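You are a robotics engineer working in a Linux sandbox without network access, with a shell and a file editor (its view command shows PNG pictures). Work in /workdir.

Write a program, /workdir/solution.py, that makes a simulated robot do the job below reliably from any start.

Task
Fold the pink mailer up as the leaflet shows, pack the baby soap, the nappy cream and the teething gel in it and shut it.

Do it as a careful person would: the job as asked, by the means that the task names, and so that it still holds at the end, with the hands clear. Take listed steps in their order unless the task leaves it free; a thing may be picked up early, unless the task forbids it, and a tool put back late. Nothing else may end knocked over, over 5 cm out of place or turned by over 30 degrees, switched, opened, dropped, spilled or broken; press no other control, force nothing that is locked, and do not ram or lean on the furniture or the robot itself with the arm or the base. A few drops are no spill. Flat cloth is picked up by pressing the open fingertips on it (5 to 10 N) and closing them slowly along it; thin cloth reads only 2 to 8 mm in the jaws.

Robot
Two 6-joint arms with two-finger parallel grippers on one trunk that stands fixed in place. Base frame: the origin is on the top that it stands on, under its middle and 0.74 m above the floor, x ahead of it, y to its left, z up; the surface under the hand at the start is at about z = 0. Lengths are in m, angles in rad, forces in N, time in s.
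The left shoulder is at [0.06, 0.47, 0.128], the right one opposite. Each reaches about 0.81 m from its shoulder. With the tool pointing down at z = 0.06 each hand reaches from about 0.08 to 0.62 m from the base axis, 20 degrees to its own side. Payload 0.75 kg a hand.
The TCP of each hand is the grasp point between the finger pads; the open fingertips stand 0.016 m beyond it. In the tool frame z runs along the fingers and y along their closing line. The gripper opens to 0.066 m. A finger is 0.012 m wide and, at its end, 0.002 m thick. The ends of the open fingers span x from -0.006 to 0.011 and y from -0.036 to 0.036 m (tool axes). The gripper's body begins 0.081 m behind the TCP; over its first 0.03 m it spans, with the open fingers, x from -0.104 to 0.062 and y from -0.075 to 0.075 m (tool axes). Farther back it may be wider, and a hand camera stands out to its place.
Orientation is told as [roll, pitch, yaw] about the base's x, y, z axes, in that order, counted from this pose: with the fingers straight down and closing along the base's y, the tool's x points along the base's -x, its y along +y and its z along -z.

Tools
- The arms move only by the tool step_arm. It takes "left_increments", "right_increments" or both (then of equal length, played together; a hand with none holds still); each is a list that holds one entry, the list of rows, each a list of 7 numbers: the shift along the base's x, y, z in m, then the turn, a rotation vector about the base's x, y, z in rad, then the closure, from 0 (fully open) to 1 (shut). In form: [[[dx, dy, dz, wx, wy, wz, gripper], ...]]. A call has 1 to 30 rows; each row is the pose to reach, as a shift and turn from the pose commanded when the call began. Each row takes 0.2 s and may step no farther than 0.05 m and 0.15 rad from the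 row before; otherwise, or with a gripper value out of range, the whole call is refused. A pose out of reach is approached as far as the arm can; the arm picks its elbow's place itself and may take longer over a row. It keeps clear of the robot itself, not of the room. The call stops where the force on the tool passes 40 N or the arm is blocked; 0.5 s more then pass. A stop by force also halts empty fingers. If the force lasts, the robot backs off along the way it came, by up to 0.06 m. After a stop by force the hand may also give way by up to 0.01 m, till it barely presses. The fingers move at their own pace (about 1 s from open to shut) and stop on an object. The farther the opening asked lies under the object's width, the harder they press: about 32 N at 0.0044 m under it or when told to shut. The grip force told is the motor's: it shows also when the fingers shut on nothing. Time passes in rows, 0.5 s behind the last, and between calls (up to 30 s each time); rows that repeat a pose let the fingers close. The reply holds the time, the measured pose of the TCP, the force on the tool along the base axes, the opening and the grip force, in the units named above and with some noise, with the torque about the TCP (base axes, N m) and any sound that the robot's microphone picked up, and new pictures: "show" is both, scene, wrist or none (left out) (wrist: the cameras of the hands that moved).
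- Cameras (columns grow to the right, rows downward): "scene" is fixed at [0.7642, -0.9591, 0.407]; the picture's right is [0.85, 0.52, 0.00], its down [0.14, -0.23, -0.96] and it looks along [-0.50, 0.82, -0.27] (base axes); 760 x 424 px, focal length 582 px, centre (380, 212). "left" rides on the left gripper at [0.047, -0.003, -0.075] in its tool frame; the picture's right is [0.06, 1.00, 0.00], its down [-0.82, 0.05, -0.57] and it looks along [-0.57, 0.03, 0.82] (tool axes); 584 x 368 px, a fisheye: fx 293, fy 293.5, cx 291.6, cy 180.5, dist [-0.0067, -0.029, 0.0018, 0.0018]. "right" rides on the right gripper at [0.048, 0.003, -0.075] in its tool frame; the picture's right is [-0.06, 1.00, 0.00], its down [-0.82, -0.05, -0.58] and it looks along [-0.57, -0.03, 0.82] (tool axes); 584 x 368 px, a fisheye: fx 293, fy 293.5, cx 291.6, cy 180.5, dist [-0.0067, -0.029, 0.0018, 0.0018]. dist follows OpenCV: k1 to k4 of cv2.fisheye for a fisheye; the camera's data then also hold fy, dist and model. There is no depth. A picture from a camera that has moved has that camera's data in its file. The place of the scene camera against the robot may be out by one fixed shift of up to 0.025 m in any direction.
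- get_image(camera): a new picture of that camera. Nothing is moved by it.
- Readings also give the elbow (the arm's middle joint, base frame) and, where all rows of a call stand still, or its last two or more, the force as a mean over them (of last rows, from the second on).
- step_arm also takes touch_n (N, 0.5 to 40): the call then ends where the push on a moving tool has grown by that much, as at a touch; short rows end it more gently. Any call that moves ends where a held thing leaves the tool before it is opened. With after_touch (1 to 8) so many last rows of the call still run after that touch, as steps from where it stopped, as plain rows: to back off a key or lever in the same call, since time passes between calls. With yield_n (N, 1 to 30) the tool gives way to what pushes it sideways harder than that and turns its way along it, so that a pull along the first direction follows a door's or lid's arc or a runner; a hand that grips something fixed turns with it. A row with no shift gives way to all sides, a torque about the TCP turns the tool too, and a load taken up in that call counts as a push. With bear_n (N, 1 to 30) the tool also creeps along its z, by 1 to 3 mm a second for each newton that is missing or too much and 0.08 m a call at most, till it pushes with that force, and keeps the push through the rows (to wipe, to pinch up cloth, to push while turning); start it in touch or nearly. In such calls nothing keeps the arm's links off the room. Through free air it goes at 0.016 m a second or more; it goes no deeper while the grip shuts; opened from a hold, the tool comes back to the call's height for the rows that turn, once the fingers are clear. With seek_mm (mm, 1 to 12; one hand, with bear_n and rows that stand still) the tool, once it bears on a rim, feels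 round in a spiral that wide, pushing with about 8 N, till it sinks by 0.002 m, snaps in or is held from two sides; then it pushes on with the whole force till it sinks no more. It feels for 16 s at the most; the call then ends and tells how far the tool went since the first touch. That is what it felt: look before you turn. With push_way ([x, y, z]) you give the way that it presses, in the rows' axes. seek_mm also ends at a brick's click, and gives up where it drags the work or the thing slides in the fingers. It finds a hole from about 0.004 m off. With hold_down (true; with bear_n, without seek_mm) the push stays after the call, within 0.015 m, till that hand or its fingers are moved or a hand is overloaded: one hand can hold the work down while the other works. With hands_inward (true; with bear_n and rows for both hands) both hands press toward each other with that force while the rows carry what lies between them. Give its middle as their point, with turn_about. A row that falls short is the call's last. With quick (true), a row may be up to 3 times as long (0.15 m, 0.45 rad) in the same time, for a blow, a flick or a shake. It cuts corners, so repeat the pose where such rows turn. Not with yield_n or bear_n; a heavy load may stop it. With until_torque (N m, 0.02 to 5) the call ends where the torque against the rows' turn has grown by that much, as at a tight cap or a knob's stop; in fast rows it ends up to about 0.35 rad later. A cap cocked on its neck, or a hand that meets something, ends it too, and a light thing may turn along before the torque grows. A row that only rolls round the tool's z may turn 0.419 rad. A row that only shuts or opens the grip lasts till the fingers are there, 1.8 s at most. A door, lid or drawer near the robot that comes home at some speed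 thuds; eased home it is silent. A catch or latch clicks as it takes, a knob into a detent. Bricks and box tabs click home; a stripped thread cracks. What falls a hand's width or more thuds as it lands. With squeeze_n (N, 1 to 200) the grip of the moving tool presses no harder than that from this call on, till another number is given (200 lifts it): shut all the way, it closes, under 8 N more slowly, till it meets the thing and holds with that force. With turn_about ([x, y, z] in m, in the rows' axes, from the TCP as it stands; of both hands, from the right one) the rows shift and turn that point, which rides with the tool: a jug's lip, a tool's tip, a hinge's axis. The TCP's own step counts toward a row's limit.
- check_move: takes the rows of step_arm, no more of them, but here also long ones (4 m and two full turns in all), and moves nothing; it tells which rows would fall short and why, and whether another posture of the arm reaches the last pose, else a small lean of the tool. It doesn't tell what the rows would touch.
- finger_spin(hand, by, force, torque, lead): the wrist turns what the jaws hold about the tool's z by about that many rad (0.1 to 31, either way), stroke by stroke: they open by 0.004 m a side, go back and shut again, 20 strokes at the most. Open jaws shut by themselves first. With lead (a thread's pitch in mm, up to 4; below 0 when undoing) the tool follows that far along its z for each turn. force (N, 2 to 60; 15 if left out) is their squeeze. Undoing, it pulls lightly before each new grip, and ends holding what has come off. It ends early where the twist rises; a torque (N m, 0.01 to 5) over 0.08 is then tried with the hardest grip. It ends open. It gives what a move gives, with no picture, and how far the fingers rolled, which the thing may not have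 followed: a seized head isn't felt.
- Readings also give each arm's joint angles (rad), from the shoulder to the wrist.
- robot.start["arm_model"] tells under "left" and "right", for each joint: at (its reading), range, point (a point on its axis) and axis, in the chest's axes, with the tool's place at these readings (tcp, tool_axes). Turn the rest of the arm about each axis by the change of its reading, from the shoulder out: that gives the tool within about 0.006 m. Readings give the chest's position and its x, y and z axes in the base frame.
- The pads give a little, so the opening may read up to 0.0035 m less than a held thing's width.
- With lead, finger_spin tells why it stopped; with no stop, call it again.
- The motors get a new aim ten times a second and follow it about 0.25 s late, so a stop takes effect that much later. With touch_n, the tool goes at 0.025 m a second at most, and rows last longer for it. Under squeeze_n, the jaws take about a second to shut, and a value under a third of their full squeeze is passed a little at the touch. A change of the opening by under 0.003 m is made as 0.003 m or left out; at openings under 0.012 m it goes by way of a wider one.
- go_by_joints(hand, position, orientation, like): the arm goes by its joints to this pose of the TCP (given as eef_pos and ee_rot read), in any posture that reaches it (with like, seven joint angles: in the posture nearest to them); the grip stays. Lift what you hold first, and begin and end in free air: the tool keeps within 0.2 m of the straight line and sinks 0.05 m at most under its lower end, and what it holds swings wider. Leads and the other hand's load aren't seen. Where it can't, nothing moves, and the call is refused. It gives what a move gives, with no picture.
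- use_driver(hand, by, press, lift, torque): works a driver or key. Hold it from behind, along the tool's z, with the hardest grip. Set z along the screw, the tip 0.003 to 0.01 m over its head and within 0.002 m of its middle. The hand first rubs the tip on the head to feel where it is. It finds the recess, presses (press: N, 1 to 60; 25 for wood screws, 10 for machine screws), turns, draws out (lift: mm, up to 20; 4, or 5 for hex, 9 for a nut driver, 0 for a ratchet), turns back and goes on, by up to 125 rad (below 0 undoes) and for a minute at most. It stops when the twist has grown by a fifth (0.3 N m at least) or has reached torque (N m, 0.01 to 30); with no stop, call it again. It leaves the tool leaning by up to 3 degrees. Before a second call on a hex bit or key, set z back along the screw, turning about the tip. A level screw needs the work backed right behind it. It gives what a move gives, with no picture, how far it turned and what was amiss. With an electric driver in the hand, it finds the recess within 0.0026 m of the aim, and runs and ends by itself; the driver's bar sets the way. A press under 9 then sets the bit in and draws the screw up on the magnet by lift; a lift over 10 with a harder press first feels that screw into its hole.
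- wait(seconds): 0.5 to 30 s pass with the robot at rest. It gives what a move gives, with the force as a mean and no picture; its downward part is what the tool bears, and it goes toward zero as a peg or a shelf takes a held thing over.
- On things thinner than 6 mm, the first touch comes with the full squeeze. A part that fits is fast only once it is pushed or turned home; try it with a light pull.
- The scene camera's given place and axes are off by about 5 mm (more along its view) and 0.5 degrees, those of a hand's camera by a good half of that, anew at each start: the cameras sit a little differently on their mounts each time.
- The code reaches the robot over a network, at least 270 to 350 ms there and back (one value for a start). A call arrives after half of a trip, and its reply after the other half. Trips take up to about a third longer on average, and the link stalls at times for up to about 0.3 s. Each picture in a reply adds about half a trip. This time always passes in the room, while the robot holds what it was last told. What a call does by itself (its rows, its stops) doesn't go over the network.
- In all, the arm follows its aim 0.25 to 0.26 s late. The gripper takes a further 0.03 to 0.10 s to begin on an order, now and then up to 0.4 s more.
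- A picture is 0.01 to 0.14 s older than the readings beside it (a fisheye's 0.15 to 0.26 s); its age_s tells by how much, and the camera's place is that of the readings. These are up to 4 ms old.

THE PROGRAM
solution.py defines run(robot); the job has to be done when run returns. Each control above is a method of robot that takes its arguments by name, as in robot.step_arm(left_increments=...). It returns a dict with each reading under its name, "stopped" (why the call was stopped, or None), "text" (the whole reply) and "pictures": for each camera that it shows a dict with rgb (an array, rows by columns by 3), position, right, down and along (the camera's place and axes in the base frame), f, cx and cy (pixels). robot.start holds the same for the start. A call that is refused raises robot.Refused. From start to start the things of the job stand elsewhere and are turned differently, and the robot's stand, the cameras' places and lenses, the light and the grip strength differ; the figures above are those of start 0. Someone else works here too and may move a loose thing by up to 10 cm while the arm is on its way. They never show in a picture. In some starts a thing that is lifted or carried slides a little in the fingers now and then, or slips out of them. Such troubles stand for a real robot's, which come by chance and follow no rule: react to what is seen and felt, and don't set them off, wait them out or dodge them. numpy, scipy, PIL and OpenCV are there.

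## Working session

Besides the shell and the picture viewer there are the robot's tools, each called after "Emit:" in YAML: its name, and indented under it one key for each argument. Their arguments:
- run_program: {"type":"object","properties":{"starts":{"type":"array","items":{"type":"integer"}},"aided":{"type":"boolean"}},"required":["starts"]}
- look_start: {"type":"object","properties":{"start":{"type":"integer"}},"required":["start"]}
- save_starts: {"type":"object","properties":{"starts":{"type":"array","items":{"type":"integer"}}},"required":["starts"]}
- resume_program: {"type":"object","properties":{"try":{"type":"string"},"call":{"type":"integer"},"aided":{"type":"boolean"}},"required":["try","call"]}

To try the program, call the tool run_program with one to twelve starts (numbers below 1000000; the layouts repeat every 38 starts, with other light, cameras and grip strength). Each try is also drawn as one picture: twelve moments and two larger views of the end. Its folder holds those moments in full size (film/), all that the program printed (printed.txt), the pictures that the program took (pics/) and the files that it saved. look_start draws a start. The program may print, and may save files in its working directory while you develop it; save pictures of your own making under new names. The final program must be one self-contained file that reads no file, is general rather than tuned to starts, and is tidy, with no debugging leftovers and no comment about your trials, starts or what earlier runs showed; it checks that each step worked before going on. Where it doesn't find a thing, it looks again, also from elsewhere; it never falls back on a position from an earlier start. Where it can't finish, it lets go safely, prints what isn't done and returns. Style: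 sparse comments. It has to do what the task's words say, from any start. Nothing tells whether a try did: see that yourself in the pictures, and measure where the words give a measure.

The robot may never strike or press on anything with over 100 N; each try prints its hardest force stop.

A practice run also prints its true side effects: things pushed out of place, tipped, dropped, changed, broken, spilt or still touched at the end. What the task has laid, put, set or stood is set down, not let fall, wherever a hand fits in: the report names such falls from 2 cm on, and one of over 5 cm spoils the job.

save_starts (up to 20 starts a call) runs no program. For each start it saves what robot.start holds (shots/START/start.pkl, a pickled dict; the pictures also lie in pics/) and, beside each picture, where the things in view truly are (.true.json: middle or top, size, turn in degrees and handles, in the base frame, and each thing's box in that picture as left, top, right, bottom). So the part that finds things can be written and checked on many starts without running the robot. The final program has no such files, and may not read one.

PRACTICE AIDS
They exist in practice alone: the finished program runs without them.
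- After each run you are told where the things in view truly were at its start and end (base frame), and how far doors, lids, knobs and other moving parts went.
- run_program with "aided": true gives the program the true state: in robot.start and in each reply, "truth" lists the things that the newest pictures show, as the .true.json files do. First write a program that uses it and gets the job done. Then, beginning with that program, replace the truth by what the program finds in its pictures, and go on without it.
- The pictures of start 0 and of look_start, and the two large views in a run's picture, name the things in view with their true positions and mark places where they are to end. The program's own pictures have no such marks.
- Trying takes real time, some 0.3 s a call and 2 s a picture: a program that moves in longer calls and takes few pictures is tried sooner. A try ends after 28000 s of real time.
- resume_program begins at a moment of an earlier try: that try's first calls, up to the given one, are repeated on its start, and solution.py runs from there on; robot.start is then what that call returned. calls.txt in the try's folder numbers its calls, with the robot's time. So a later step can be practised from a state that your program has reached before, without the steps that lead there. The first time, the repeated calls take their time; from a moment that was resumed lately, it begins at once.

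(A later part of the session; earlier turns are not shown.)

```bash
cd /workdir && cat src/f_job.py
```

```text
from e_see import *
#--
def touching(point, normal, rot):
    """The hand's pose with the foremost corner of its shut fingertips, seen along the normal, at the point's level."""
    return Pose(point - normal * (5.5 * abs(rot[:, 0] @ normal) + 2 * abs(rot[:, 1] @ normal)) * MM, rot)


def steps(a, b, step=10):
    return np.linspace(a, b, int(np.ceil(abs(b - a) / step)) + 1)[1:]


def arc(radius, angle):
    return vec(98.3, 1.5) + radius * vec(np.cos(angle * DEG), np.sin(angle * DEG))


def need(fact, otherwise):
    if not fact:
        raise Trouble(otherwise)


class Skills:
    """What the hands can do to the card. Lengths on the mailer are in mm, its angles in degrees."""

    def __init__(self, robot):
        self.arms = Arms(robot)
        self.left, self.right = self.arms.hands
        self.box = None

    def picture(self, hand):
        self.arms.play()
        return Picture(self.arms.call("get_image", camera=hand.name)["pictures"][hand.name], hand)

    def look(self, hand, *loose):
        """Measures the mailer anew for a hand that is in free air."""
        arms, start = self.arms, hand.aim
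        arms.anchor(hand)
        for farther in (0, 0.04, 0.08):
            if farther:
                arms.travel(hand, start.ahead(-farther / 2) + farther * EZ)
            pictures = [self.picture(hand), self.picture(arms.hand(-hand.side))]
            box, share, doubt = track(pictures, self.box, loose)
            if share < 0.6:
                near = np.linspace(-0.1, 0.1, 7)
                guess = search(pictures, [nudged(self.box, x, y, a) for x in near for y in near for a in (-0.3, 0, 0.3)], 0.012)
                box, share, doubt = max((box, share, doubt), track(pictures, guess, loose), key=lambda found: found[1])
            if share > 0.5 and doubt < 2 * MM:
                break
        if farther:
            arms.travel(hand, start)
        need(share > 0.4, "the mailer was not seen")
        self.box.pose, self.box.bend = box.pose, box.bend
        return pictures[0]

    def land(self, hand, pose):
        """Lowers the hand on what lies at the pose's height, and leaves it just touching."""
        arms = self.arms
        arms.move((hand, pose + 7 * MM * EZ))
        arms.settle(hand)
        arms.go((hand, pose + 4 * MM * EZ))
        for z in np.arange(3.2, -14, -0.8) * MM:
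            before = hand.now.p[2]
            arms.go((hand, pose + z * EZ))
            if hand.now.p[2] > before - 0.3 * MM and hand.force[2] > 4:
                arms.relax(hand)
                return
        raise Trouble("nothing was felt under the hand")

    def press(self, hand, spot, fingers, camera, grip, force=14):
        pose = touching(self.box.at(*spot), -EZ, self.box.tool(fingers, camera))
        pose += abs(pose.rot[2, 1]) * (1 - grip) * GAP / 2 * EZ
        self.arms.travel(hand, pose.ahead(-0.09), grip)
        self.land(hand, pose)
        for share in (0.4, 1, 1):
            self.arms.relax(hand, -share * force * EZ)

    def withdraw(self, *hands, by=0.09):
        self.arms.move(*[(h, h.now + 5 * MM * EZ) for h in hands], rows=3)
        self.arms.move(*[(h, h.aim.ahead(-by)) for h in hands])
        for hand in hands:
            self.arms.anchor(hand)

    def slide(self, goal):
        arms, box = self.arms, self.box
        for hand in arms.hands:
            back = box.pose.rot.T
            self.press(hand, (0, 110 * hand.side, 3), back @ (0.1, -0.4 * hand.side, -1), back @ EY * hand.side, 1, 6)
        holds = {h: (box.pose.inv()(h.aim.p), h.aim.rot) for h in arms.hands}
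        far = max(np.linalg.norm(goal(p) - box.pose(p)) for p, _ in holds.values())
        for t in steps(0, 1, 0.01 / (far + 0.01)):
            poses = {h: Pose(box.pose.toward(goal, t)(p), rot) for h, (p, rot) in holds.items()}
            arms.move(*[(h, pose, None, 3.5 * unit(pose.p - h.aim.p + 1e-9) - 6 * EZ) for h, pose in poses.items()])
        arms.play()
        box.pose = goal
        self.withdraw(*arms.hands)

    def pry(self, hand, name, length, along, lean=35, force=11):
        """Lifts a flat panel by its edge, with one finger pushing against that edge."""
        arms, box = self.arms, self.box
        edge, out, _ = box.spot(name, 0, length, along)
        rot = tool(-out * np.sin(lean * DEG) - EZ * np.cos(lean * DEG), box.way(-1, 0, 0))
        other = rot[:, 1] * np.sign(rot[2, 1]) * 0.3 * GAP
        start = Pose(edge * (1, 1, 0) + (3 * out + 1.5 * EZ) * MM + other, rot)
        arms.travel(hand, start + 0.04 * EZ, 0.4)
        self.land(hand, start)
        for push, down in ((6, 3), (9, 3), (force, 2)):
            for _ in range(8):
                before = hand.now.p
                arms.relax(hand, -push * out - down * EZ)
                if (before - hand.now.p) @ out < 0.2 * MM:
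                    break
        felt, hinge, reach = hand.now, box.spot(name, 0, 0, along)[0], length
        for a in (0.7, 1.5, 3, 5, *steps(5, 85, 4)):
            point, out, _ = box.spot(name, a, reach, along)
            arms.move((hand, felt + (point - edge), None, -force * out))
            if force:
                arms.play()
                reach = min(length, (hand.now.p - felt.p + edge - hinge) @ out / MM)
                force *= reach > length - 9
        arms.move((hand, None, None, hand.push), rows=8)
        arms.go((hand, hand.aim + out * 0.03), rows=3)
        box.bend[name] = 50

    def pinch(self, hand, name, out, along, slant, camera, back, grip):
        """Grips a panel with the fingers in its plane; returns the hand's pose in the panel's frame."""
        arms, box = self.arms, self.box
        point, way, normal = box.spot(name, box.bend[name], out, along)
        crease = box.frame(name).rot @ np.abs(PANELS[name].axis)
        fingers = -way * np.cos(slant * DEG) + crease * np.sin(slant * DEG)
        side = cross(normal, fingers)
        pose = Pose(point, tool(fingers, side * np.sign(side @ box.way(*camera))))
        arms.travel(hand, pose.ahead(-back), grip)
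        arms.move((hand, pose), speed=0.08)
        arms.settle(hand)
        arms.go((hand, None, 1), rows=5)
        if not 0.9 * MM < hand.gap < 8 * MM:
            arms.move((hand, None, grip), rows=4)
            arms.go((hand, pose.ahead(-back)))
            raise Trouble(f"the fingers missed the {name} panel")
        return box.frame(name).inv() @ pose

    def carry(self, hand, name, hold, bend):
        start = dict(self.box.bend)
        for t in steps(0, 1, 6 / max(abs(bend[k] - start[k]) for k in bend)):
            self.box.bend.update({k: start[k] + t * (bend[k] - start[k]) for k in bend})
            self.arms.move((hand, self.box.frame(name) @ hold))

    def crease(self, hand, name, along, rot, start, gap=0.0, top=153):
        """Bends a raised wall far over, so that it springs back to upright."""
        arms, box = self.arms, self.box

        def behind(angle, force):
            point, _, normal = box.spot(name, angle, 52, along, -1.5)
            jaws = rot(angle)[:, 1]
            pose = Pose(point + jaws * np.sign(jaws @ normal) * gap / 2, rot(angle)) if gap else touching(point, normal, rot(angle))
            return hand, pose, 1 - gap / GAP, force * normal
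        for a in steps(start, 135):
            box.bend[name] = max(a, box.bend[name])
            arms.move(behind(a, 3 * (a > 85)), speed=0.08)
        arms.play()
        _, far, _, normal = behind(top, 1)
        for force in [6, 9, 14, 19] + [24] * 14:
            arms.relax(hand, force * normal)
            if (hand.now.p - far.p) @ normal > 0:
                break
        arms.relax(hand, hand.push * 0.4)
        for a in steps(150, 70):
            box.bend[name] = max(a, 88)
            arms.move(behind(a, 0), speed=0.06)

    def flap(self, name):
        """Turns an ear or a wing in with one finger, squeezes it flat against its wall and leaves that wall upright."""
        arms, box = self.arms, self.box
        end, side = np.sign(PANELS[name].crease[:2])
        hand, hinge = arms.hand(side), abs(PANELS[name].crease[1]) / MM
        heights, slopes = ((18, 41), (35, 21)) if "ear" in name else ((108, 112), (22, 22))

        def at(inside, y, stage=1.0, gap=43):
            point = box.at(end * (56.5 - inside + gap / 2), side * (hinge + y), np.interp(stage, (0, 1), heights))
            return hand, Pose(point, box.slanted(side, np.interp(stage, (0, 1), slopes))), 1 - gap * MM / GAP
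        first = min(box.bend[name], 0) - 30
        arms.travel(hand, at(46 * np.sin(first * DEG), 72, 0)[1] + 0.04 * EZ, at(0, 0)[2])
        for a in (first, *steps(first, 45)):
            box.bend[name] = max(a + 10, -20)
            arms.move(at(44 * np.sin(a * DEG), 44 * np.cos(a * DEG), 0), speed=0.06)
        box.bend[name] = 92
        arms.move(at(30, 5, 0.5), speed=0.06)
        arms.go(at(30, -22), speed=0.06)
        arms.go(at(2, -22, gap=0), rows=8)
        squeezed = hand.gap / MM
        arms.move(at(36, -22, gap=36), rows=8)
        arms.move(at(36, 10, gap=36), speed=0.04)
        arms.go(at(36, 65))
        need(3.2 < squeezed < 8, f"the {name} did not fold")

    def get_under(self, hand, name, length, along, rot, gap=0.064, force=8):
        """Works the lower fingertip under a flat panel; lifting the edge by friction first leaves a slit for it."""
        arms, box = self.arms, self.box
        edge, out, _ = box.spot(name, 0, length, along)
        other = rot[:, 1] * np.sign(rot[2, 1]) * gap / 2
        start = Pose(edge * (1, 1, 0) + (4 * out + 1.5 * EZ) * MM + other, rot)

        def depth():
            return (edge + other - hand.now.p) @ out / MM
        arms.travel(hand, start + 0.04 * EZ, 1 - gap / GAP)
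        for _ in range(5):
            self.land(hand, start)
            for push, down in ((5, 3), (5, 3), (6, 3), (force, 2)):
                arms.relax(hand, -push * out - down * EZ)
                if depth() > 6:
                    arms.relax(hand)
                    return
            felt = hand.now
            for a in (0.7, 1.5, 3, 5, 9, 13):
                point, way, _ = box.spot(name, a, length, along)
                arms.go((hand, felt + (point - edge), None, -force * way))
                if depth() > 7:
                    break
            arms.move((hand, start + (0.012 * out + 0.012 * EZ)), rows=3)
        raise Trouble(f"no finger got under the {name} panel")

    def astride(self, side, y, z, lean=0.0, gap=0.0):
        """The goal for a hand over a side wall, told by the place of its outer fingertip."""
        s, c = np.sin(lean * DEG), np.cos(lean * DEG)
        pose = Pose(self.box.at(0, side * (y - c * gap / 2), z + s * gap / 2), self.box.tool((-0.17, -side * s, -c), (-1, 0, 0)))
        return self.arms.hand(side), pose, 1 - gap * MM / GAP

    def let_go(self, side):
        self.arms.move((self.arms.hand(side), None, 0.5), rows=4)
        self.arms.move(self.astride(side, 112, 76, 12, 33))
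        self.arms.anchor(self.arms.hand(side))

    def seat(self, side):
        arms, hand = self.arms, self.arms.hand(side)
        arms.move(self.astride(side, 93, 78, 15), rows=4)
        self.land(hand, self.astride(side, 93, 65, 15)[1])
        for force in (8, 15, 22, 24):
            arms.relax(hand, -force * EZ)
        arms.move(self.astride(side, 93, 78, 15), rows=3)
        arms.go((hand, hand.aim + self.box.way(0.02, 0.09 * side, 0.04)))

    def shift(self, hand, goal):
        hold, start = self.box.pose.inv() @ hand.aim, self.box.pose
        for t in steps(0, 1, 0.1):
            self.box.pose = start.toward(goal, t)
            self.arms.move((hand, self.box.pose @ hold))
        self.arms.play()
        self.arms.relax(hand, -8 * EZ)

    def corner(self, lid, tuck, off=0.0):
        """The goal with one fingertip on the outside of the lid and one on the outside of the tuck flap."""
        box = self.box.bent({"lid": lid})
        (a, _, down), (b, _, back) = box.spot("lid", lid, 86, -40, -4), box.spot("tuck", tuck, 34, -40, -4)
        push = np.interp(lid, (0, 15), (0, 1.3)) * down + np.interp(tuck, (50 if lid < 67.5 else 100, 108), (0, 3.6)) * back
        jaws, along = unit(b - a), box.way(0, 1, 0)
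        inward, slant = cross(along, jaws), np.interp(lid, (20, 50), (64, 48))
        fingers = inward * np.cos(slant * DEG) + along * np.sin(slant * DEG)
        return self.right, Pose((a + b) / 2 - off * inward, tool(fingers, -along)), 1 - np.linalg.norm(b - a) / GAP, push
```

```bash
cd /workdir && cat src/g_main.py
```

```text
from f_job import *
#--
# Where the mailer is put for the stages of the work, so that the wrists reach.
FOR_WALLS = on_table(0.303, -0.09, 12 * DEG)
FOR_LEFT_SIDE = on_table(0.26, -0.09, -14 * DEG)
FOR_LID = on_table(0.25, 0.025, 0)

# fingertips, fingers' way, camera's side; mirrored for the right hand
SURVEY = (((0.22, 0.13, 0.21), (-0.4, -0.3, -1), (-1, 0, 0)),
          ((0.20, 0.07, 0.09), (0, -0.6, -1), (0, -1, 0)),
          ((0.24, 0.17, 0.08), (-0.1, -1, -0.7), (-1, 0, 0.4)),
          ((0.16, -0.02, 0.09), (-0.2, -0.6, -1), (-1, 0.5, 0)),
          ((0.15, 0.15, 0.10), (0.1, -0.1, -1), (-1, 1, 0)),
          ((0.29, 0.00, 0.10), (0.1, -0.5, -1), (1, 0.6, 0)),
          ((0.32, 0.15, 0.10), (-0.3, -0.1, -1), (0.3, 1, 0)))
SLOTS = {"teething gel": -53, "nappy cream": 53, "baby soap": 0}


class Job(Skills):
    def stages(self):
        return (("find the mailer", self.survey),
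                ("lay the mailer ready", self.lay_ready),
                ("raise the front wall", self.front_wall),
                ("lift a wing of the lid", self.lift_wing),
                ("raise the back wall", self.back_wall),
                ("turn in the right ears", lambda: self.ears(-1)),
                ("turn in the left ears", lambda: self.ears(1)),
                ("lock the right wall", self.right_wall),
                ("lock the left wall", self.left_wall),
                ("fold the wings", self.wings),
                ("fold the tuck flap", self.tuck),
                ("pack the goods", self.pack),
                ("shut the lid", self.shut))

    def again(self, step, *args, tries=3):
        for left in reversed(range(tries)):
            try:
                return step(*args)
            except Trouble:
                self.arms.play()
                if not left:
                    raise

    def park(self, hand):
        self.arms.travel(hand, Pose((0.3, 0.3 * hand.side, 0.22), DOWN), 0)
        self.arms.play()

    def survey(self):
        for _ in range(3):
            pictures = []
            for hand in self.arms.hands:
                self.arms.anchor(hand)
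                self.park(hand)
            for hand in self.arms.hands:
                for point, fingers, camera in np.array(SURVEY) * (1, hand.side, 1):
                    self.arms.travel(hand, Pose(point - 0.035 * EY, tool(fingers, camera)))
                    pictures.append(self.picture(hand))
                self.park(hand)
            pictures.insert(1, pictures.pop(len(SURVEY)))
            guesses = [Mailer(on_table(x, y, yaw)) for x in (0.12, 0.18, 0.24, 0.3) for y in np.linspace(-0.21, 0.15, 7)
                       for yaw in np.linspace(-1.2, 1.2, 7)]
            self.box, counts = calibrate(pictures, search(pictures[:2], guesses, 0.02))
            if np.sort(counts[:, 0] / (counts[:, 1] + 10))[1] > 0.5:
                return
            for hand in self.arms.hands:
                hand.offsets, hand.base, hand.mount = np.zeros(6), np.zeros(3), np.zeros(6)
        raise Trouble("the flat mailer was not seen")

    def lay_ready(self):
        for _ in range(6):
            ends = vec(0.1, 0.1, 0), vec(0.1, -0.1, 0)
            if np.abs(FOR_WALLS(ends) - self.box.pose(ends)).max() < 5 * MM:
                return
            self.slide(FOR_WALLS)
            self.look(self.right)
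        raise Trouble("the mailer did not slide")

    def beside(self, hand, x, *loose):
        """Looks at the mailer from above one of its sides."""
        side = hand.side
        self.arms.travel(hand, Pose(self.box.at(x, 185 * side, 115), self.box.tool((0, -0.55 * side, -0.9), (-1, 0, 0))), 0)
        self.look(hand, *loose)

    def front_wall(self):
        self.press(self.left, (-150, 20, 3), (0, -0.5, -1), EY, 0.3)
        self.again(self.raise_front)

    def raise_front(self):
        arms, hand, box = self.arms, self.right, self.box
        upright = box.tool((-0.35, 0, -1), (0, -1, 0))
        arms.travel(hand, Pose(box.at(105, -170, 90), box.tool((-0.5, 0.86, -0.45), (-1, -1, 0))), 0)
        self.look(hand, "front")
        if box.bend["front"] < 60:
            box.bend["front"] = max(box.bend["front"], 15)
            hold = self.pinch(hand, "front", 48, -60, 60, -EY, 0.05, 0)
            self.carry(hand, "front", hold, {"front": 90})
            arms.move((hand, hand.aim + box.way(-0.02, 0, 0), 0.3), rows=6)
        else:
            arms.travel(hand, Pose(box.at(72, -55, 100), upright), 0.3)
            arms.move((hand, Pose(box.at(66, -55, 52), upright)))
        self.crease(hand, "front", -55, lambda a: upright, 70, 0.045)
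        arms.move((hand, hand.aim + 0.06 * EZ))
        self.beside(hand, -40, "front", "front ear+", "front ear-")
        need(box.bend["front"] > 82, "the front wall does not stand")

    def lift_wing(self):
        for _ in range(6):
            self.beside(self.right, -175, "wing-")
            if self.box.bend["wing-"] > 30:
                return
            self.pry(self.right, "wing-", 51.4, 8)
        raise Trouble("the wing did not come up")

    def back_wall(self):
        self.withdraw(self.left)
        self.press(self.left, (-5, 190, 3), (0, -0.5, -1), EY, 0)
        self.again(self.raise_back)
        self.again(self.crease_back)

    def raise_back(self):
        arms, hand, box = self.arms, self.right, self.box
        self.beside(hand, -175, "wing-")
        box.bend["wing-"] = 55
        hold = self.pinch(hand, "wing-", 34, -3, 5, -EX, 0.035, 0.15)
        self.carry(hand, "wing-", hold, {"back": 25})
        self.carry(hand, "wing-", hold, {"back": 90, "wing-": 0})
        self.carry(hand, "wing-", hold, {"back": 135, "wing-": -30})
        arms.go((hand, None), rows=10)
        self.carry(hand, "wing-", hold, {"back": 76, "wing-": 0})
        arms.move((hand, None, 0.1), rows=5)
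        arms.move((hand, hand.aim.ahead(-0.06)))
        arms.move((hand, Pose(box.at(-110, -215, 110), box.tool((0.3, 0.3, -1), (-1, -0.3, 0)))))
        self.beside(hand, -140, "back", "back ear+", "back ear-", "wing-")
        need(box.bend["back"] > 50, "the back wall did not come up")

    def crease_back(self):
        arms, hand, box = self.arms, self.right, self.box

        def rot(a):
            lean = np.interp(a, [65, 90, 135], [68, 56, 18]) * DEG
            return box.tool((np.sin(lean), 0, -np.cos(lean)), (0, -1, 0))
        corner = Pose(box.at(-160, -160, 80), box.tool((0.3, 0.3, -1), (-1, -0.3, 0)))
        arms.move((hand, corner, 1))
        arms.move((hand, Pose(box.at(-140, -50, 55), rot(0))))
        self.crease(hand, "back", -40, rot, 50)
        arms.move((hand, Pose(box.at(-120, -60, 55), rot(100))))
        arms.move((hand, corner))
        self.beside(hand, -140, "back", "back ear+", "back ear-")
        need(box.bend["back"] > 82, "the back wall does not stand")

    def ears(self, side):
        hand = self.arms.hand(side)
        if side > 0:
            self.press(self.right, (-10, -190, 3), (0, 0.4, -1), -EY, 0)
            self.withdraw(hand)
        self.arms.move((hand, hand.aim + self.box.way(0, 0.02 * side, 0)))
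        for name in ("back ear", "front ear"):
            self.again(self.fold_flap, hand, name + SIGN[side])

    def fold_flap(self, hand, name):
        box = self.box
        self.arms.travel(hand, Pose(box.at(0, 200 * hand.side, 100), box.slanted(hand.side, 60 if "ear" in name else 45)), 0)
        self.look(hand, name)
        self.flap(name)

    def lift_side(self, side):
        arms, hand, box = self.arms, self.arms.hand(side), self.box
        outer, top, inner = (name + SIGN[side] for name in ("outer", "top", "inner"))
        box.bend.update({outer: 0, top: 0, inner: 0})
        self.get_under(hand, top, 66, 2, box.tool((0, -side * 0.82, -0.57), (-1, 0, 0)))
        for y, z in [(205, 8), (185, 16)] + [arc(74, a) for a in steps(12, 88, 8)]:
            arms.move(self.astride(side, y, z, 58, 64))
        arms.play()
        for y, z in [arc(80, a) for a in steps(88, 40)] + [(235, 60)]:
            arms.move(self.astride(side, y, z, 58, 64))
        arms.move(self.astride(side, 235, 25, 58, 50))
        box.bend[outer] = 41

    def roll(self, side):
        arms, hand = self.arms, self.arms.hand(side)
        for a in steps(35, 88):
            arms.move(self.astride(side, *arc(95, a) + (26.5, -42.4), 58, 50))
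        for place in ((101, 52, 58, 50), (100, 52, 45, 49), (100, 52, 32, 48), (100, 51, 20, 46), (100, 48, 5, 44),
                      (101, 37, 0, 38), (102, 25, 0, 38), (102, 12, 0, 38)):
            arms.move(self.astride(side, *place), rows=3)
        arms.play()
        self.box.bend.update({name + SIGN[side]: 90 for name in ("outer", "top", "inner")})
        arms.move(self.astride(side, 95, 12, 7), rows=4)
        arms.move((hand, None), rows=3)
        arms.go(self.astride(side, 95, 12), rows=3)
        need(6 * MM < hand.gap < 11.5 * MM, "the inner wall did not go in")

    def side_wall(self, side):
        hand, box = self.arms.hand(side), self.box
        self.arms.travel(hand, Pose(box.at(-35, 235 * side, 90), box.tool((0, -0.6 * side, -0.8), (-1, 0, 0))), 0)
        self.look(hand)
        self.lift_side(side)
        self.roll(side)

    def right_wall(self):
        arms, box = self.arms, self.box
        self.withdraw(self.right)
        arms.move((self.left, self.left.aim + 0.08 * EZ))
        self.press(self.left, (8, 42, 3), (-0.15, -0.36, -1), -EX, 1)
        self.side_wall(-1)
        self.withdraw(self.left)
        arms.move((self.left, self.left.aim + box.way(0.03, 0.15, 0.03)))
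        arms.move((self.right, None, 0.75), rows=3)
        arms.move(self.astride(-1, 103.3, 35, 0, 16.5), speed=0.06)
        arms.settle(self.right)
        arms.go((self.right, None, 1), rows=4)

    def left_wall(self):
        self.shift(self.right, FOR_LEFT_SIDE)
        self.side_wall(1)
        self.let_go(1)
        self.seat(1)

    def steady(self):
        self.look(self.left)
        self.press(self.left, (20, 95, 63.5), (0, -0.7, -1), EY, 1, 12)

    def stand_by(self):
        self.arms.travel(self.left, FOR_LID @ Pose((0.04, 0.18, 0.13), tool((0, -0.5, -1), EY)), 0)

    def wings(self):
        self.again(self.fold_flap, self.left, "wing+")
        self.arms.move((self.left, self.left.aim + self.box.way(0.05, 0.04, 0.02)))
        self.stand_by()
        self.shift(self.right, FOR_LID)
        self.steady()
        self.let_go(-1)
        self.seat(-1)
        self.again(self.fold_flap, self.right, "wing-")

    def face_lid(self, *loose):
        self.arms.travel(self.right, Pose(self.box.at(-20, -165, 150), self.box.slanted(-1, 50)), 0)
        self.look(self.right, *loose)

    def tuck(self):
        self.again(self.fold_tuck)

    def fold_tuck(self):
        arms, hand = self.arms, self.right
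        self.face_lid("tuck")
        hold = self.pinch(hand, "tuck", 28, -68, 100, EZ, 0.05, 0.3)
        self.carry(hand, "tuck", hold, {"tuck": 102, "lid": -4})
        arms.play()
        self.carry(hand, "tuck", hold, {"tuck": 46, "lid": -6})
        arms.move((hand, None, 0.6), rows=3)
        arms.move((hand, hand.aim.ahead(-0.06)))
        self.face_lid("tuck")
        need(self.box.bend["tuck"] > 25, "the tuck flap did not fold")

    def contents(self):
        box = self.box
        self.arms.travel(self.left, Pose(box.at(38, 15, 115), box.tool((-0.5, -0.15, -1), -EX)), 0)
        picture = self.look(self.left)
        found = [find_packet([picture], packet) for packet in GOODS]
        return [p for p in found if p and (np.abs(box.pose.inv()(p.pose.p)[:2]) < (0.05, 0.085)).all()]

    def porch(self, y):
        return Pose(self.box.at(70, y, 105), self.box.tool((-0.2, -0.2, -1), -EX))

    def seek(self, packet):
        """Looks for a packet over the table on the left, from one place after another."""
        hand, pictures = self.left, []
        for x, y, lean in ((0.24, 0.27, 0), (0.14, 0.27, 0), (0.08, 0.24, -0.2), (0.33, 0.24, -0.2), (0.25, 0.33, 0.2)):
            self.arms.travel(hand, Pose((x, y, 0.16), tool((-0.7, lean, -1), -EX)), 0)
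            pictures.append(self.picture(hand))
            found = find_packet(pictures[-2:], packet) or find_packet(pictures[-1:], packet)
            if found:
                return found
        raise Trouble(f"the {packet.name} was not seen")

    def grasp(self, packet):
        """The hand's pose for a packet, and that pose in the packet's frame."""
        hold = Pose((0.005, 0, max(0.007, packet.size[2] - 0.02)), tool((-0.2, 0, -1), -EX))

        def room(pose):
            tail = pose((-0.12, 0, -0.14))
            return min(np.max(np.abs(self.box.pose.inv()(tail)[:2]) - (0.08, 0.09)), np.hypot(*tail[:2]) - 0.05,
                       np.hypot(*(tail - self.left.chain.points[0])[:2]) - 0.1, 0.02) + 0.002 * pose.rot[1, 0]
        return max((packet.pose @ on_table(0, 0, yaw) @ hold for yaw in (0, np.pi)), key=room), hold

    def pick(self, packet):
        arms, hand = self.arms, self.left
        packet = self.seek(packet)
        for _ in range(4):
            pose, _ = self.grasp(packet)
            arms.travel(hand, pose + (0.06 * EZ + 0.025 * pose.rot[:, 0]), 0)
            before, packet = packet, find_packet([self.picture(hand)], packet) or self.seek(packet)
            if np.linalg.norm(packet.pose.p - before.pose.p) < 8 * MM:
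                break
        pose, hold = self.grasp(packet)
        arms.move((hand, pose + 0.025 * EZ, max(0, 1 - (packet.size[1] + 0.018) / GAP)), rows=3)
        arms.settle(hand, within=0.0015)
        arms.go((hand, pose + 0.008 * EZ), speed=0.04)
        if hand.force[2] < 15:
            arms.go((hand, pose), speed=0.04)
            arms.go((hand, None, 1), rows=4)
        if abs(hand.gap - packet.size[1] + 1.5 * MM) > 5 * MM:
            arms.move((hand, None, 0), rows=4)
            arms.go((hand, pose + 0.08 * EZ))
            raise Trouble(f"the {packet.name} was not gripped")
        arms.move((hand, pose + 0.04 * EZ), speed=0.06)
        return packet, hold

    def put(self, packet, hold, y):
        arms, hand, box = self.arms, self.left, self.box
        lean = np.clip(y / 53, -1, 1) * 0.2

        def over(x, z):
            return box.pose @ Pose(vec(x - 3, y, z + 3) * MM + abs(lean) * packet.size[1] / 2 * EZ, turn(EX * lean)) @ hold
        aside = self.porch(255) + -0.055 * EZ
        arms.move((hand, Pose(aside.p, hand.aim.rot)))
        arms.travel(hand, aside)
        arms.move((hand, self.porch(150) + -0.02 * EZ))
        arms.move((hand, over(60, 75)))
        arms.play(carrying=True)
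        self.look(hand)
        need(hand.gap > packet.size[1] - 7 * MM, f"the {packet.name} slipped")
        for x, z in ((28, 73), (4, 64), (0, 45)):
            arms.move((hand, over(x, z)), speed=0.06)
        arms.play(carrying=True)
        self.land(hand, over(0, 0))
        arms.go((hand, None, 1 - (packet.size[1] + 0.008) / GAP), rows=4)
        for x, z in ((0, 45), (4, 64), (28, 85)):
            arms.move((hand, over(x, z)), speed=0.08)

    def pack(self):
        arms, hand = self.arms, self.left
        self.withdraw(hand)
        arms.travel(self.right, Pose(self.box.at(20, -230, 130), self.box.slanted(-1, 65)), 0)
        arms.travel(hand, self.porch(170))
        for _ in range(9):
            arms.travel(hand, self.porch(0))
            inside = [packet.name for packet in self.contents()]
            missing = [packet for packet in GOODS if packet.name not in inside]
            if not missing:
                return
            arms.travel(hand, self.porch(0))
            arms.travel(hand, self.porch(230) + 0.05 * EZ)
            self.put(*self.again(self.pick, missing[0]), SLOTS[missing[0].name])
        raise Trouble("the goods did not get into the mailer")

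    def shut(self):
        self.arms.travel(self.left, self.porch(0))
        self.arms.travel(self.left, self.porch(170))
        self.stand_by()
        self.steady()
        self.again(self.close_lid, tries=4)
        self.withdraw(self.left)
        for hand in self.arms.hands:
            self.park(hand)

    def close_lid(self):
        arms, hand, box = self.arms, self.right, self.box
        self.face_lid("lid", "tuck")
        first = box.bend["lid"]
        _, pose, grip, _ = self.corner(first, 45, 0.035)
        arms.travel(hand, pose + box.way(0, -0.1, 0), grip)
        arms.move((hand, pose))
        for lid, tuck in ((first, 45), (10, 62), (20, 80), (30, 94), (40, 104), (50, 112), (58, 114), (63, 114), (67, 112),
                          (68, 95), (70, 75), (80, 62), (93, 55)):
            box.bend.update(lid=max(lid, first), tuck=tuck)
            arms.move(self.corner(max(lid, first), tuck), speed=0.06)
            if lid == 50:
                arms.settle(hand, within=0.002)
            if lid == 67:
                arms.play()
        arms.move((hand, None), rows=5)
        arms.move((hand, hand.aim + 0.02 * EZ), speed=0.02)
        arms.move((hand, hand.aim.ahead(-0.08)))
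        box.bend.update(lid=90, tuck=90)
        self.face_lid("lid", "tuck")
        need(box.bend["lid"] + box.bend["back"] > 175, "the lid did not stay shut")
```

```bash
cd /workdir && cat src/a_math.py src/b_arm.py src/c_cam.py
```

```text
import re

import cv2
import numpy as np
from scipy.ndimage import map_coordinates
from scipy.optimize import least_squares
from scipy.spatial.transform import Rotation

MM = 0.001
DEG = np.pi / 180
EX, EY, EZ = np.eye(3)
DOWN = np.diag([-1.0, 1.0, -1.0])


class Trouble(Exception):
    """A step that could not be done."""


def vec(*v):
    return np.array(v, float)


def unit(v):
    v = np.asarray(v, float)
    return v / np.linalg.norm(v)


def cross(a, b):
    a, b = np.asarray(a), np.asarray(b)
    return a[..., [1, 2, 0]] * b[..., [2, 0, 1]] - a[..., [2, 0, 1]] * b[..., [1, 2, 0]]


def turn(w):
    t = np.sqrt(w[0] ** 2 + w[1] ** 2 + w[2] ** 2)
    if t < 1e-12:
        return np.eye(3)
    x, y, z = w[0] / t, w[1] / t, w[2] / t
    k = np.array([[0, -z, y], [z, 0, -x], [-y, x, 0]])
    return np.eye(3) + np.sin(t) * k + (1 - np.cos(t)) * k @ k


def rotvec(rot):
    v = vec(rot[2, 1] - rot[1, 2], rot[0, 2] - rot[2, 0], rot[1, 0] - rot[0, 1]) / 2
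    s, c = np.sqrt(v @ v), (np.trace(rot) - 1) / 2
    if c < -0.9:
        return Rotation.from_matrix(rot).as_rotvec()
    return v if s < 1e-9 else v * np.arctan2(s, c) / s


def from_rpy(rpy):
    return Rotation.from_euler("xyz", rpy).as_matrix() @ DOWN


def to_rpy(rot):
    return Rotation.from_matrix(rot @ DOWN).as_euler("xyz")


def wrap(a):
    return (a + np.pi) % (2 * np.pi) - np.pi


class Pose:
    def __init__(self, p=(0, 0, 0), rot=None):
        self.p = np.array(p, float)
        self.rot = np.eye(3) if rot is None else rot

    def __matmul__(self, other):
        return Pose(self.p + self.rot @ other.p, self.rot @ other.rot)

    def __call__(self, points):
        return np.asarray(points) @ self.rot.T + self.p

    def __add__(self, shift):
        return Pose(self.p + shift, self.rot)

    def inv(self):
        return Pose(-self.rot.T @ self.p, self.rot.T)

    def toward(self, other, t):
        return Pose(self.p + t * (other.p - self.p), turn(t * rotvec(other.rot @ self.rot.T)) @ self.rot)

    def ahead(self, d):
        return self + self.rot[:, 2] * d


def about(point, w):
    rot = turn(w)
    return Pose(point - rot @ point, rot)


def on_table(x, y, yaw):
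    return Pose((x, y, 0), turn(EZ * yaw))
from a_math import *
#--
JOINTS = [0, 1, 3, 4, 5, 6]
TIP = Pose((0.003, 0, 0.016))
GAP = 0.066
STIFFNESS = vec(80, 260, 230, 55, 110, 20)


class Chain:
    """Kinematics of one arm, from the model that the robot tells."""

    def __init__(self, start, name):
        model = start["arm_model"][name]
        chest = np.round(start["chest position"], 3)
        self.at = np.array(model["at"])[JOINTS]
        self.low, self.high = np.array(model["range"])[JOINTS].T
        self.points = np.array(model["point"])[JOINTS] + chest
        self.axes = np.array([unit(model["axis"][j]) for j in JOINTS])
        self.tool = Pose(model["tcp"] + chest, Rotation.from_matrix(np.transpose(model["tool_axes"])).as_matrix())

    def links(self, q):
        frame, points, axes = Pose(), [], []
        for point, axis, angle in zip(self.points, self.axes, q - self.at):
            points.append(frame(point))
            axes.append(frame.rot @ axis)
            frame = frame @ about(point, axis * angle)
        return frame @ self.tool, np.array(points), np.array(axes)

    def tcp(self, q):
        return self.links(q)[0]

    def solve(self, goal, q):
        for _ in range(40):
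            tcp, points, axes = self.links(q)
            err = np.r_[goal.p - tcp.p, 0.2 * rotvec(goal.rot @ tcp.rot.T)]
            if err @ err < 1e-10:
                break
            jac = np.hstack([cross(axes, tcp.p - points), 0.2 * axes])
            step = np.linalg.solve(jac @ jac.T + 1e-5 * np.eye(6), jac @ err)
            q = np.clip(q + step * min(1, 0.4 / np.abs(step).max()), self.low + 0.02, self.high - 0.02)
        return q, np.sqrt(err @ err)

    def posture(self, goal):
        """The joints for a pose, elbow up and wrist bent down."""
        wrist = goal.ahead(-0.2).p - self.points[1]
        q = vec(np.arctan2(wrist[1], wrist[0]) * self.axes[0, 2], 0, 1.6, 0, 1.3, 0)
        for _ in range(2):
            tcp = self.tcp(q)
            swing = cross(tcp.rot[:, 2], goal.rot[:, 2])
            swing *= np.arctan2(np.linalg.norm(swing), tcp.rot[:, 2] @ goal.rot[:, 2]) / (np.linalg.norm(swing) + 1e-12)
            q = self.solve(Pose(goal.p, turn(swing) @ tcp.rot), q * vec(1, 1, 1, 1, 1, 0))[0]
        tcp, _, axes = self.links(q)
        q[5] = wrap(q[5] + rotvec(goal.rot @ tcp.rot.T) @ axes[5])
        if abs(q[3]) > (2.1 if q[4] > 0 else np.pi - 2.1):
            q[3:] = wrap(q[3] + np.pi), -q[4], wrap(q[5] + np.pi)
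        return self.solve(goal, q)

    def reach(self, point, q):
        """The joints that bring the fingertips to a point with the wrist as it is."""
        for _ in range(20):
            tcp, points, axes = self.links(q)
            tip = (tcp @ TIP).p
            if np.linalg.norm(point - tip) < 1e-5:
                break
            jac = cross(axes, tip - points)[:3]
            step = np.linalg.solve(jac @ jac.T + 1e-4 * np.eye(3), jac @ (point - tip))
            q = np.clip(q + np.r_[np.clip(step, -0.3, 0.3), 0, 0, 0], self.low + 0.05, self.high - 0.05)
        return q

    def loads(self, q, push):
        tcp, points, axes = self.links(q)
        weight = np.zeros(6)
        for n, mass, centre in ((2, 0.8, 0.3 * points[1] + 0.7 * points[2]),
                                (3, 0.75, 0.15 * points[2] + 0.85 * points[3]),
                                (5, 0.75, tcp.ahead(-0.125).p)):
            weight[:n] += (cross(centre - points[:n], -9.81 * mass * EZ) * axes[:n]).sum(1)
        return weight, cross(axes, (tcp @ TIP).p - points) @ push


class Hand:
    """One arm. Its poses are the true ones of the point between the fingertips."""

    def __init__(self, start, name):
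        self.name = name
        self.side = 1 if name == "left" else -1
        self.chain = Chain(start, name)
        self.offsets, self.base, self.mount = np.zeros(6), np.zeros(3), np.zeros(6)
        self.balance = None
        self.read(start)
        self.grip = 0.0
        self.adrift = True
        self.rebase()

    def read(self, reply):
        self.told = Pose(reply[self.name + "_eef_pos"], from_rpy(reply[self.name + "_ee_rot"]))
        self.q_told = self.chain.solve(self.told, np.array(reply[self.name + "_joint angles"])[JOINTS])[0]
        self.force = np.array(reply[self.name + "_contact_force"])
        self.gap = reply[self.name + "_finger_gap"]

    def rebase(self):
        self.sent = self.told
        self.q = self.q_told + self.offsets
        self.aim, self.push = self.now, np.zeros(3)
        self.slide = np.zeros(6)
        self.trim = np.zeros(6)

    @property
    def now(self):
        return self.chain.tcp(self.q_told + self.offsets) @ TIP + self.base

    def command(self, aim, push, near=None):
        """The pose to ask for so that the sagging, sticking joints end at the aim."""
        q, miss = self.chain.solve(aim @ TIP.inv() + -self.base, self.q if near is None else near)
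        if miss > 0.01:
            raise Trouble(f"the {self.name} hand cannot reach {aim.p.round(3).tolist()}, joints {q.round(2).tolist()}")
        self.slide = np.clip(self.slide + (q - self.q) / 0.002, -1, 1)
        self.q, self.aim, self.push = q, aim, push
        weight, effort = self.chain.loads(q, push)
        sag = vec(0, 2.7, 2.6, 15, 14, 0) * weight
        stick = vec(1.5, 6, 8, 3.5, 3.5, 3.5) + vec(0, 1, 0, 0, 0, 0) * np.abs(weight)
        return self.chain.tcp(q - self.offsets + self.trim + (stick * self.slide - sag) / 1000 + effort / STIFFNESS)


class Arms:
    """Collects rows for both hands and plays them."""

    def __init__(self, robot):
        self.robot = robot
        self.left, self.right = self.hands = [Hand(robot.start, n) for n in ("left", "right")]
        self.rows = []
        self.clicks = 0

    def hand(self, side):
        return self.left if side > 0 else self.right

    def call(self, tool, **args):
        reply = getattr(self.robot, tool)(**args)
        self.clicks += sum(line.count("click") for line in reply["text"].splitlines() if line.startswith("heard"))
        if "left_eef_pos" in reply:
            for hand in self.hands:
                hand.read(reply)
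        return reply

    def move(self, *goals, speed=0.12, spin=0.55, rows=1):
        """Each goal is (hand, pose or None[, grip or None[, push]])."""
        plan = {}
        for hand, pose, grip, push in ((tuple(g) + (None, None))[:4] for g in goals):
            pose = hand.aim if pose is None else pose
            plan[hand] = (hand.aim, pose, hand.push, np.zeros(3) if push is None else np.asarray(push, float),
                          hand.grip, hand.grip if grip is None else grip)
            angle = np.linalg.norm(rotvec(pose.rot @ hand.aim.rot.T))
            rows = max(rows, np.linalg.norm(pose.p - hand.aim.p) / speed / 0.2, angle / spin / 0.2)
        rows = int(np.ceil(rows - 1e-6))
        for t in np.arange(1, rows + 1) / rows:
            row = {}
            for hand, (a, b, push_a, push_b, grip_a, grip_b) in plan.items():
                hand.grip = grip_a + t * (grip_b - grip_a)
                row[hand] = (hand.command(a.toward(b, t), push_a + t * (push_b - push_a)), hand.grip)
            self.rows.append(row)

    def travel(self, hand, pose, grip=None, speed=0.16):
        """Like move, but the wrist goes by its joints into the posture that suits the pose."""
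        start, q0, grip0 = hand.aim.p, hand.q, hand.grip
        q1 = hand.chain.posture(pose @ TIP.inv() + -hand.base)[0]
        n = int(max(np.linalg.norm(pose.p - start) / speed / 0.2, np.abs(q1 - q0)[3:].sum() / 0.14)) + 1
        for t in np.arange(1, n + 1) / n:
            q = hand.chain.reach(start + t * (pose.p - start) - hand.base, np.r_[hand.q[:3], (q0 + t * (q1 - q0))[3:]])
            hand.grip = grip0 if grip is None else grip0 + t * (grip - grip0)
            self.rows.append({hand: (hand.command(pose if t == 1 else hand.chain.tcp(q) @ TIP + hand.base, np.zeros(3), q), hand.grip)})

    def play(self, carrying=False):
        rows, self.rows = self.rows, []
        used = [h for h in self.hands if any(h in row for row in rows)]
        last = {h: (h.sent, next((row[h][1] for row in rows if h in row), h.grip)) for h in self.hands}
        full = []
        for row in rows:
            row = {**last, **row}
            n = max(int(max(np.linalg.norm(row[h][0].p - last[h][0].p) / 0.048,
                            np.linalg.norm(rotvec(row[h][0].rot @ last[h][0].rot.T)) / 0.13)) + 1 for h in used)
            full += [{h: (last[h][0].toward(row[h][0], k / n), row[h][1]) for h in self.hands} for k in range(1, n + 1)]
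            last = row
        while full:
            n = 1
            while n < min(30, len(full)) and all(
                    np.linalg.norm(rotvec(full[n][h][0].rot @ h.sent.rot.T)) < 1.6 for h in used):
                n += 1
            part, full = full[:n], full[n:]
            stop = self.call("step_arm", **{
                h.name + "_increments": [[np.r_[row[h][0].p - h.sent.p, rotvec(row[h][0].rot @ h.sent.rot.T),
                                                np.clip(row[h][1], 0, 1)].tolist() for row in part]] for h in used})["stopped"]
            for h in self.hands:
                h.sent = h.told if stop else part[-1][h][0]
                h.adrift = h.adrift or bool(stop)
            row = re.search(r"row (\d+)", str(stop))
            if row and "left the tool" in stop and not carrying:
                self.rows = part[min(int(row.group(1)), n) - 1:] + full
                return self.play()
            if stop:
                for h in used:
                    h.rebase()
                raise Trouble(f"a move was stopped ({stop})")

    def anchor(self, hand):
        """After a stop the pose that the robot aims at is unknown; a move by the joints sets it anew."""
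        self.play()
        if hand.adrift:
            self.call("go_by_joints", hand=hand.name, position=hand.sent.p.tolist(), orientation=to_rpy(hand.sent.rot).tolist(),
                      like=np.insert(hand.q_told, 2, 0).tolist())
            hand.adrift = False

    def go(self, *goals, **how):
        self.move(*goals, **how)
        self.play()

    def relax(self, hand, push=(0, 0, 0)):
        """The hand stays where it has got to, and pushes with just this force."""
        hand.q, hand.aim = hand.q_told + hand.offsets, hand.now
        hand.slide, hand.trim = np.zeros(6), np.zeros(6)
        self.go((hand, None, None, push))

    def settle(self, *hands, within=0.0008, tries=3):
        """In free air, trims the commands till the hands stand at their aims."""
        self.play()
        for _ in range(tries):
            off = [h for h in hands if np.linalg.norm(h.now.p - h.aim.p) > within]
            if not off:
                break
            for h in off:
                err = h.q - h.q_told - h.offsets
                big = np.abs(err) > vec(1, 1, 1.2, 3, 2.5, 6) / 1000
                same = np.sign(err) * h.slide > 0.5
                h.slide = np.where(big & ~same, 0.7 * np.sign(err), h.slide)
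                h.trim = np.clip(h.trim + 0.8 * err * big, -0.02, 0.02)
            self.go(*[(h, None, None, h.push) for h in off], rows=2)


def tool(fingers, camera):
    """The rotation with the fingers along one direction and the hand's camera toward another."""
    z = unit(fingers)
    y = unit(cross(z, camera))
    return np.column_stack([cross(y, z), y, z])
from b_arm import *
#--
class View:
    """A picture with its camera."""

    def __init__(self, data, hand=None):
        self.rgb = data["rgb"]
        u, _, vt = np.linalg.svd(np.column_stack([data["right"], data["down"], data["along"]]))
        self.pose = Pose(data["position"], u @ vt)
        self.f = vec(data["f"], data.get("fy", data["f"]))
        self.c = vec(data["cx"], data["cy"])
        self.k = np.array(data["dist"]) if data.get("model") == "fisheye" else None
        self.hand = hand
        if hand:
            self.q, self.gap = hand.q_told, hand.gap
            self.in_tool = hand.told.inv() @ self.pose
            self.pose = self.placed(hand.offsets, hand.base, hand.mount)

    def placed(self, offsets, base, mount):
        return self.hand.chain.tcp(self.q + offsets) @ Pose(self.in_tool.p + mount[:3], turn(mount[3:]) @ self.in_tool.rot) + base

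    def bulge(self, t):
        t = t * t
        return 1 + t * (self.k[0] + t * (self.k[1] + t * (self.k[2] + t * self.k[3])))

    def lens(self, x):
        if self.k is None:
            return x[..., :2] / np.maximum(x[..., 2:], 1e-3) * self.f + self.c
        r = np.hypot(x[..., 0], x[..., 1]) + 1e-12
        t = np.minimum(np.arctan2(r, x[..., 2]), 1.7)
        return x[..., :2] * (t * self.bulge(t) / r)[..., None] * self.f + self.c

    def project(self, points):
        return self.lens(self.pose.inv()(points))

    def rays(self, uv):
        m = (np.asarray(uv, float) - self.c) / self.f
        d = np.hypot(m[..., 0], m[..., 1]) + 1e-12
        t = np.arctan(d)
        if self.k is not None:
            for _ in range(8):
                t = d / self.bulge(t)
        return np.concatenate([m * (np.sin(t) / d)[..., None], np.cos(t)[..., None]], -1) @ self.pose.rot.T

    def at_height(self, uv, z):
        d = self.rays(uv)
        return self.pose.p + d * (z - self.pose.p[2]) / np.minimum(d[..., 2:], -1e-3)
```

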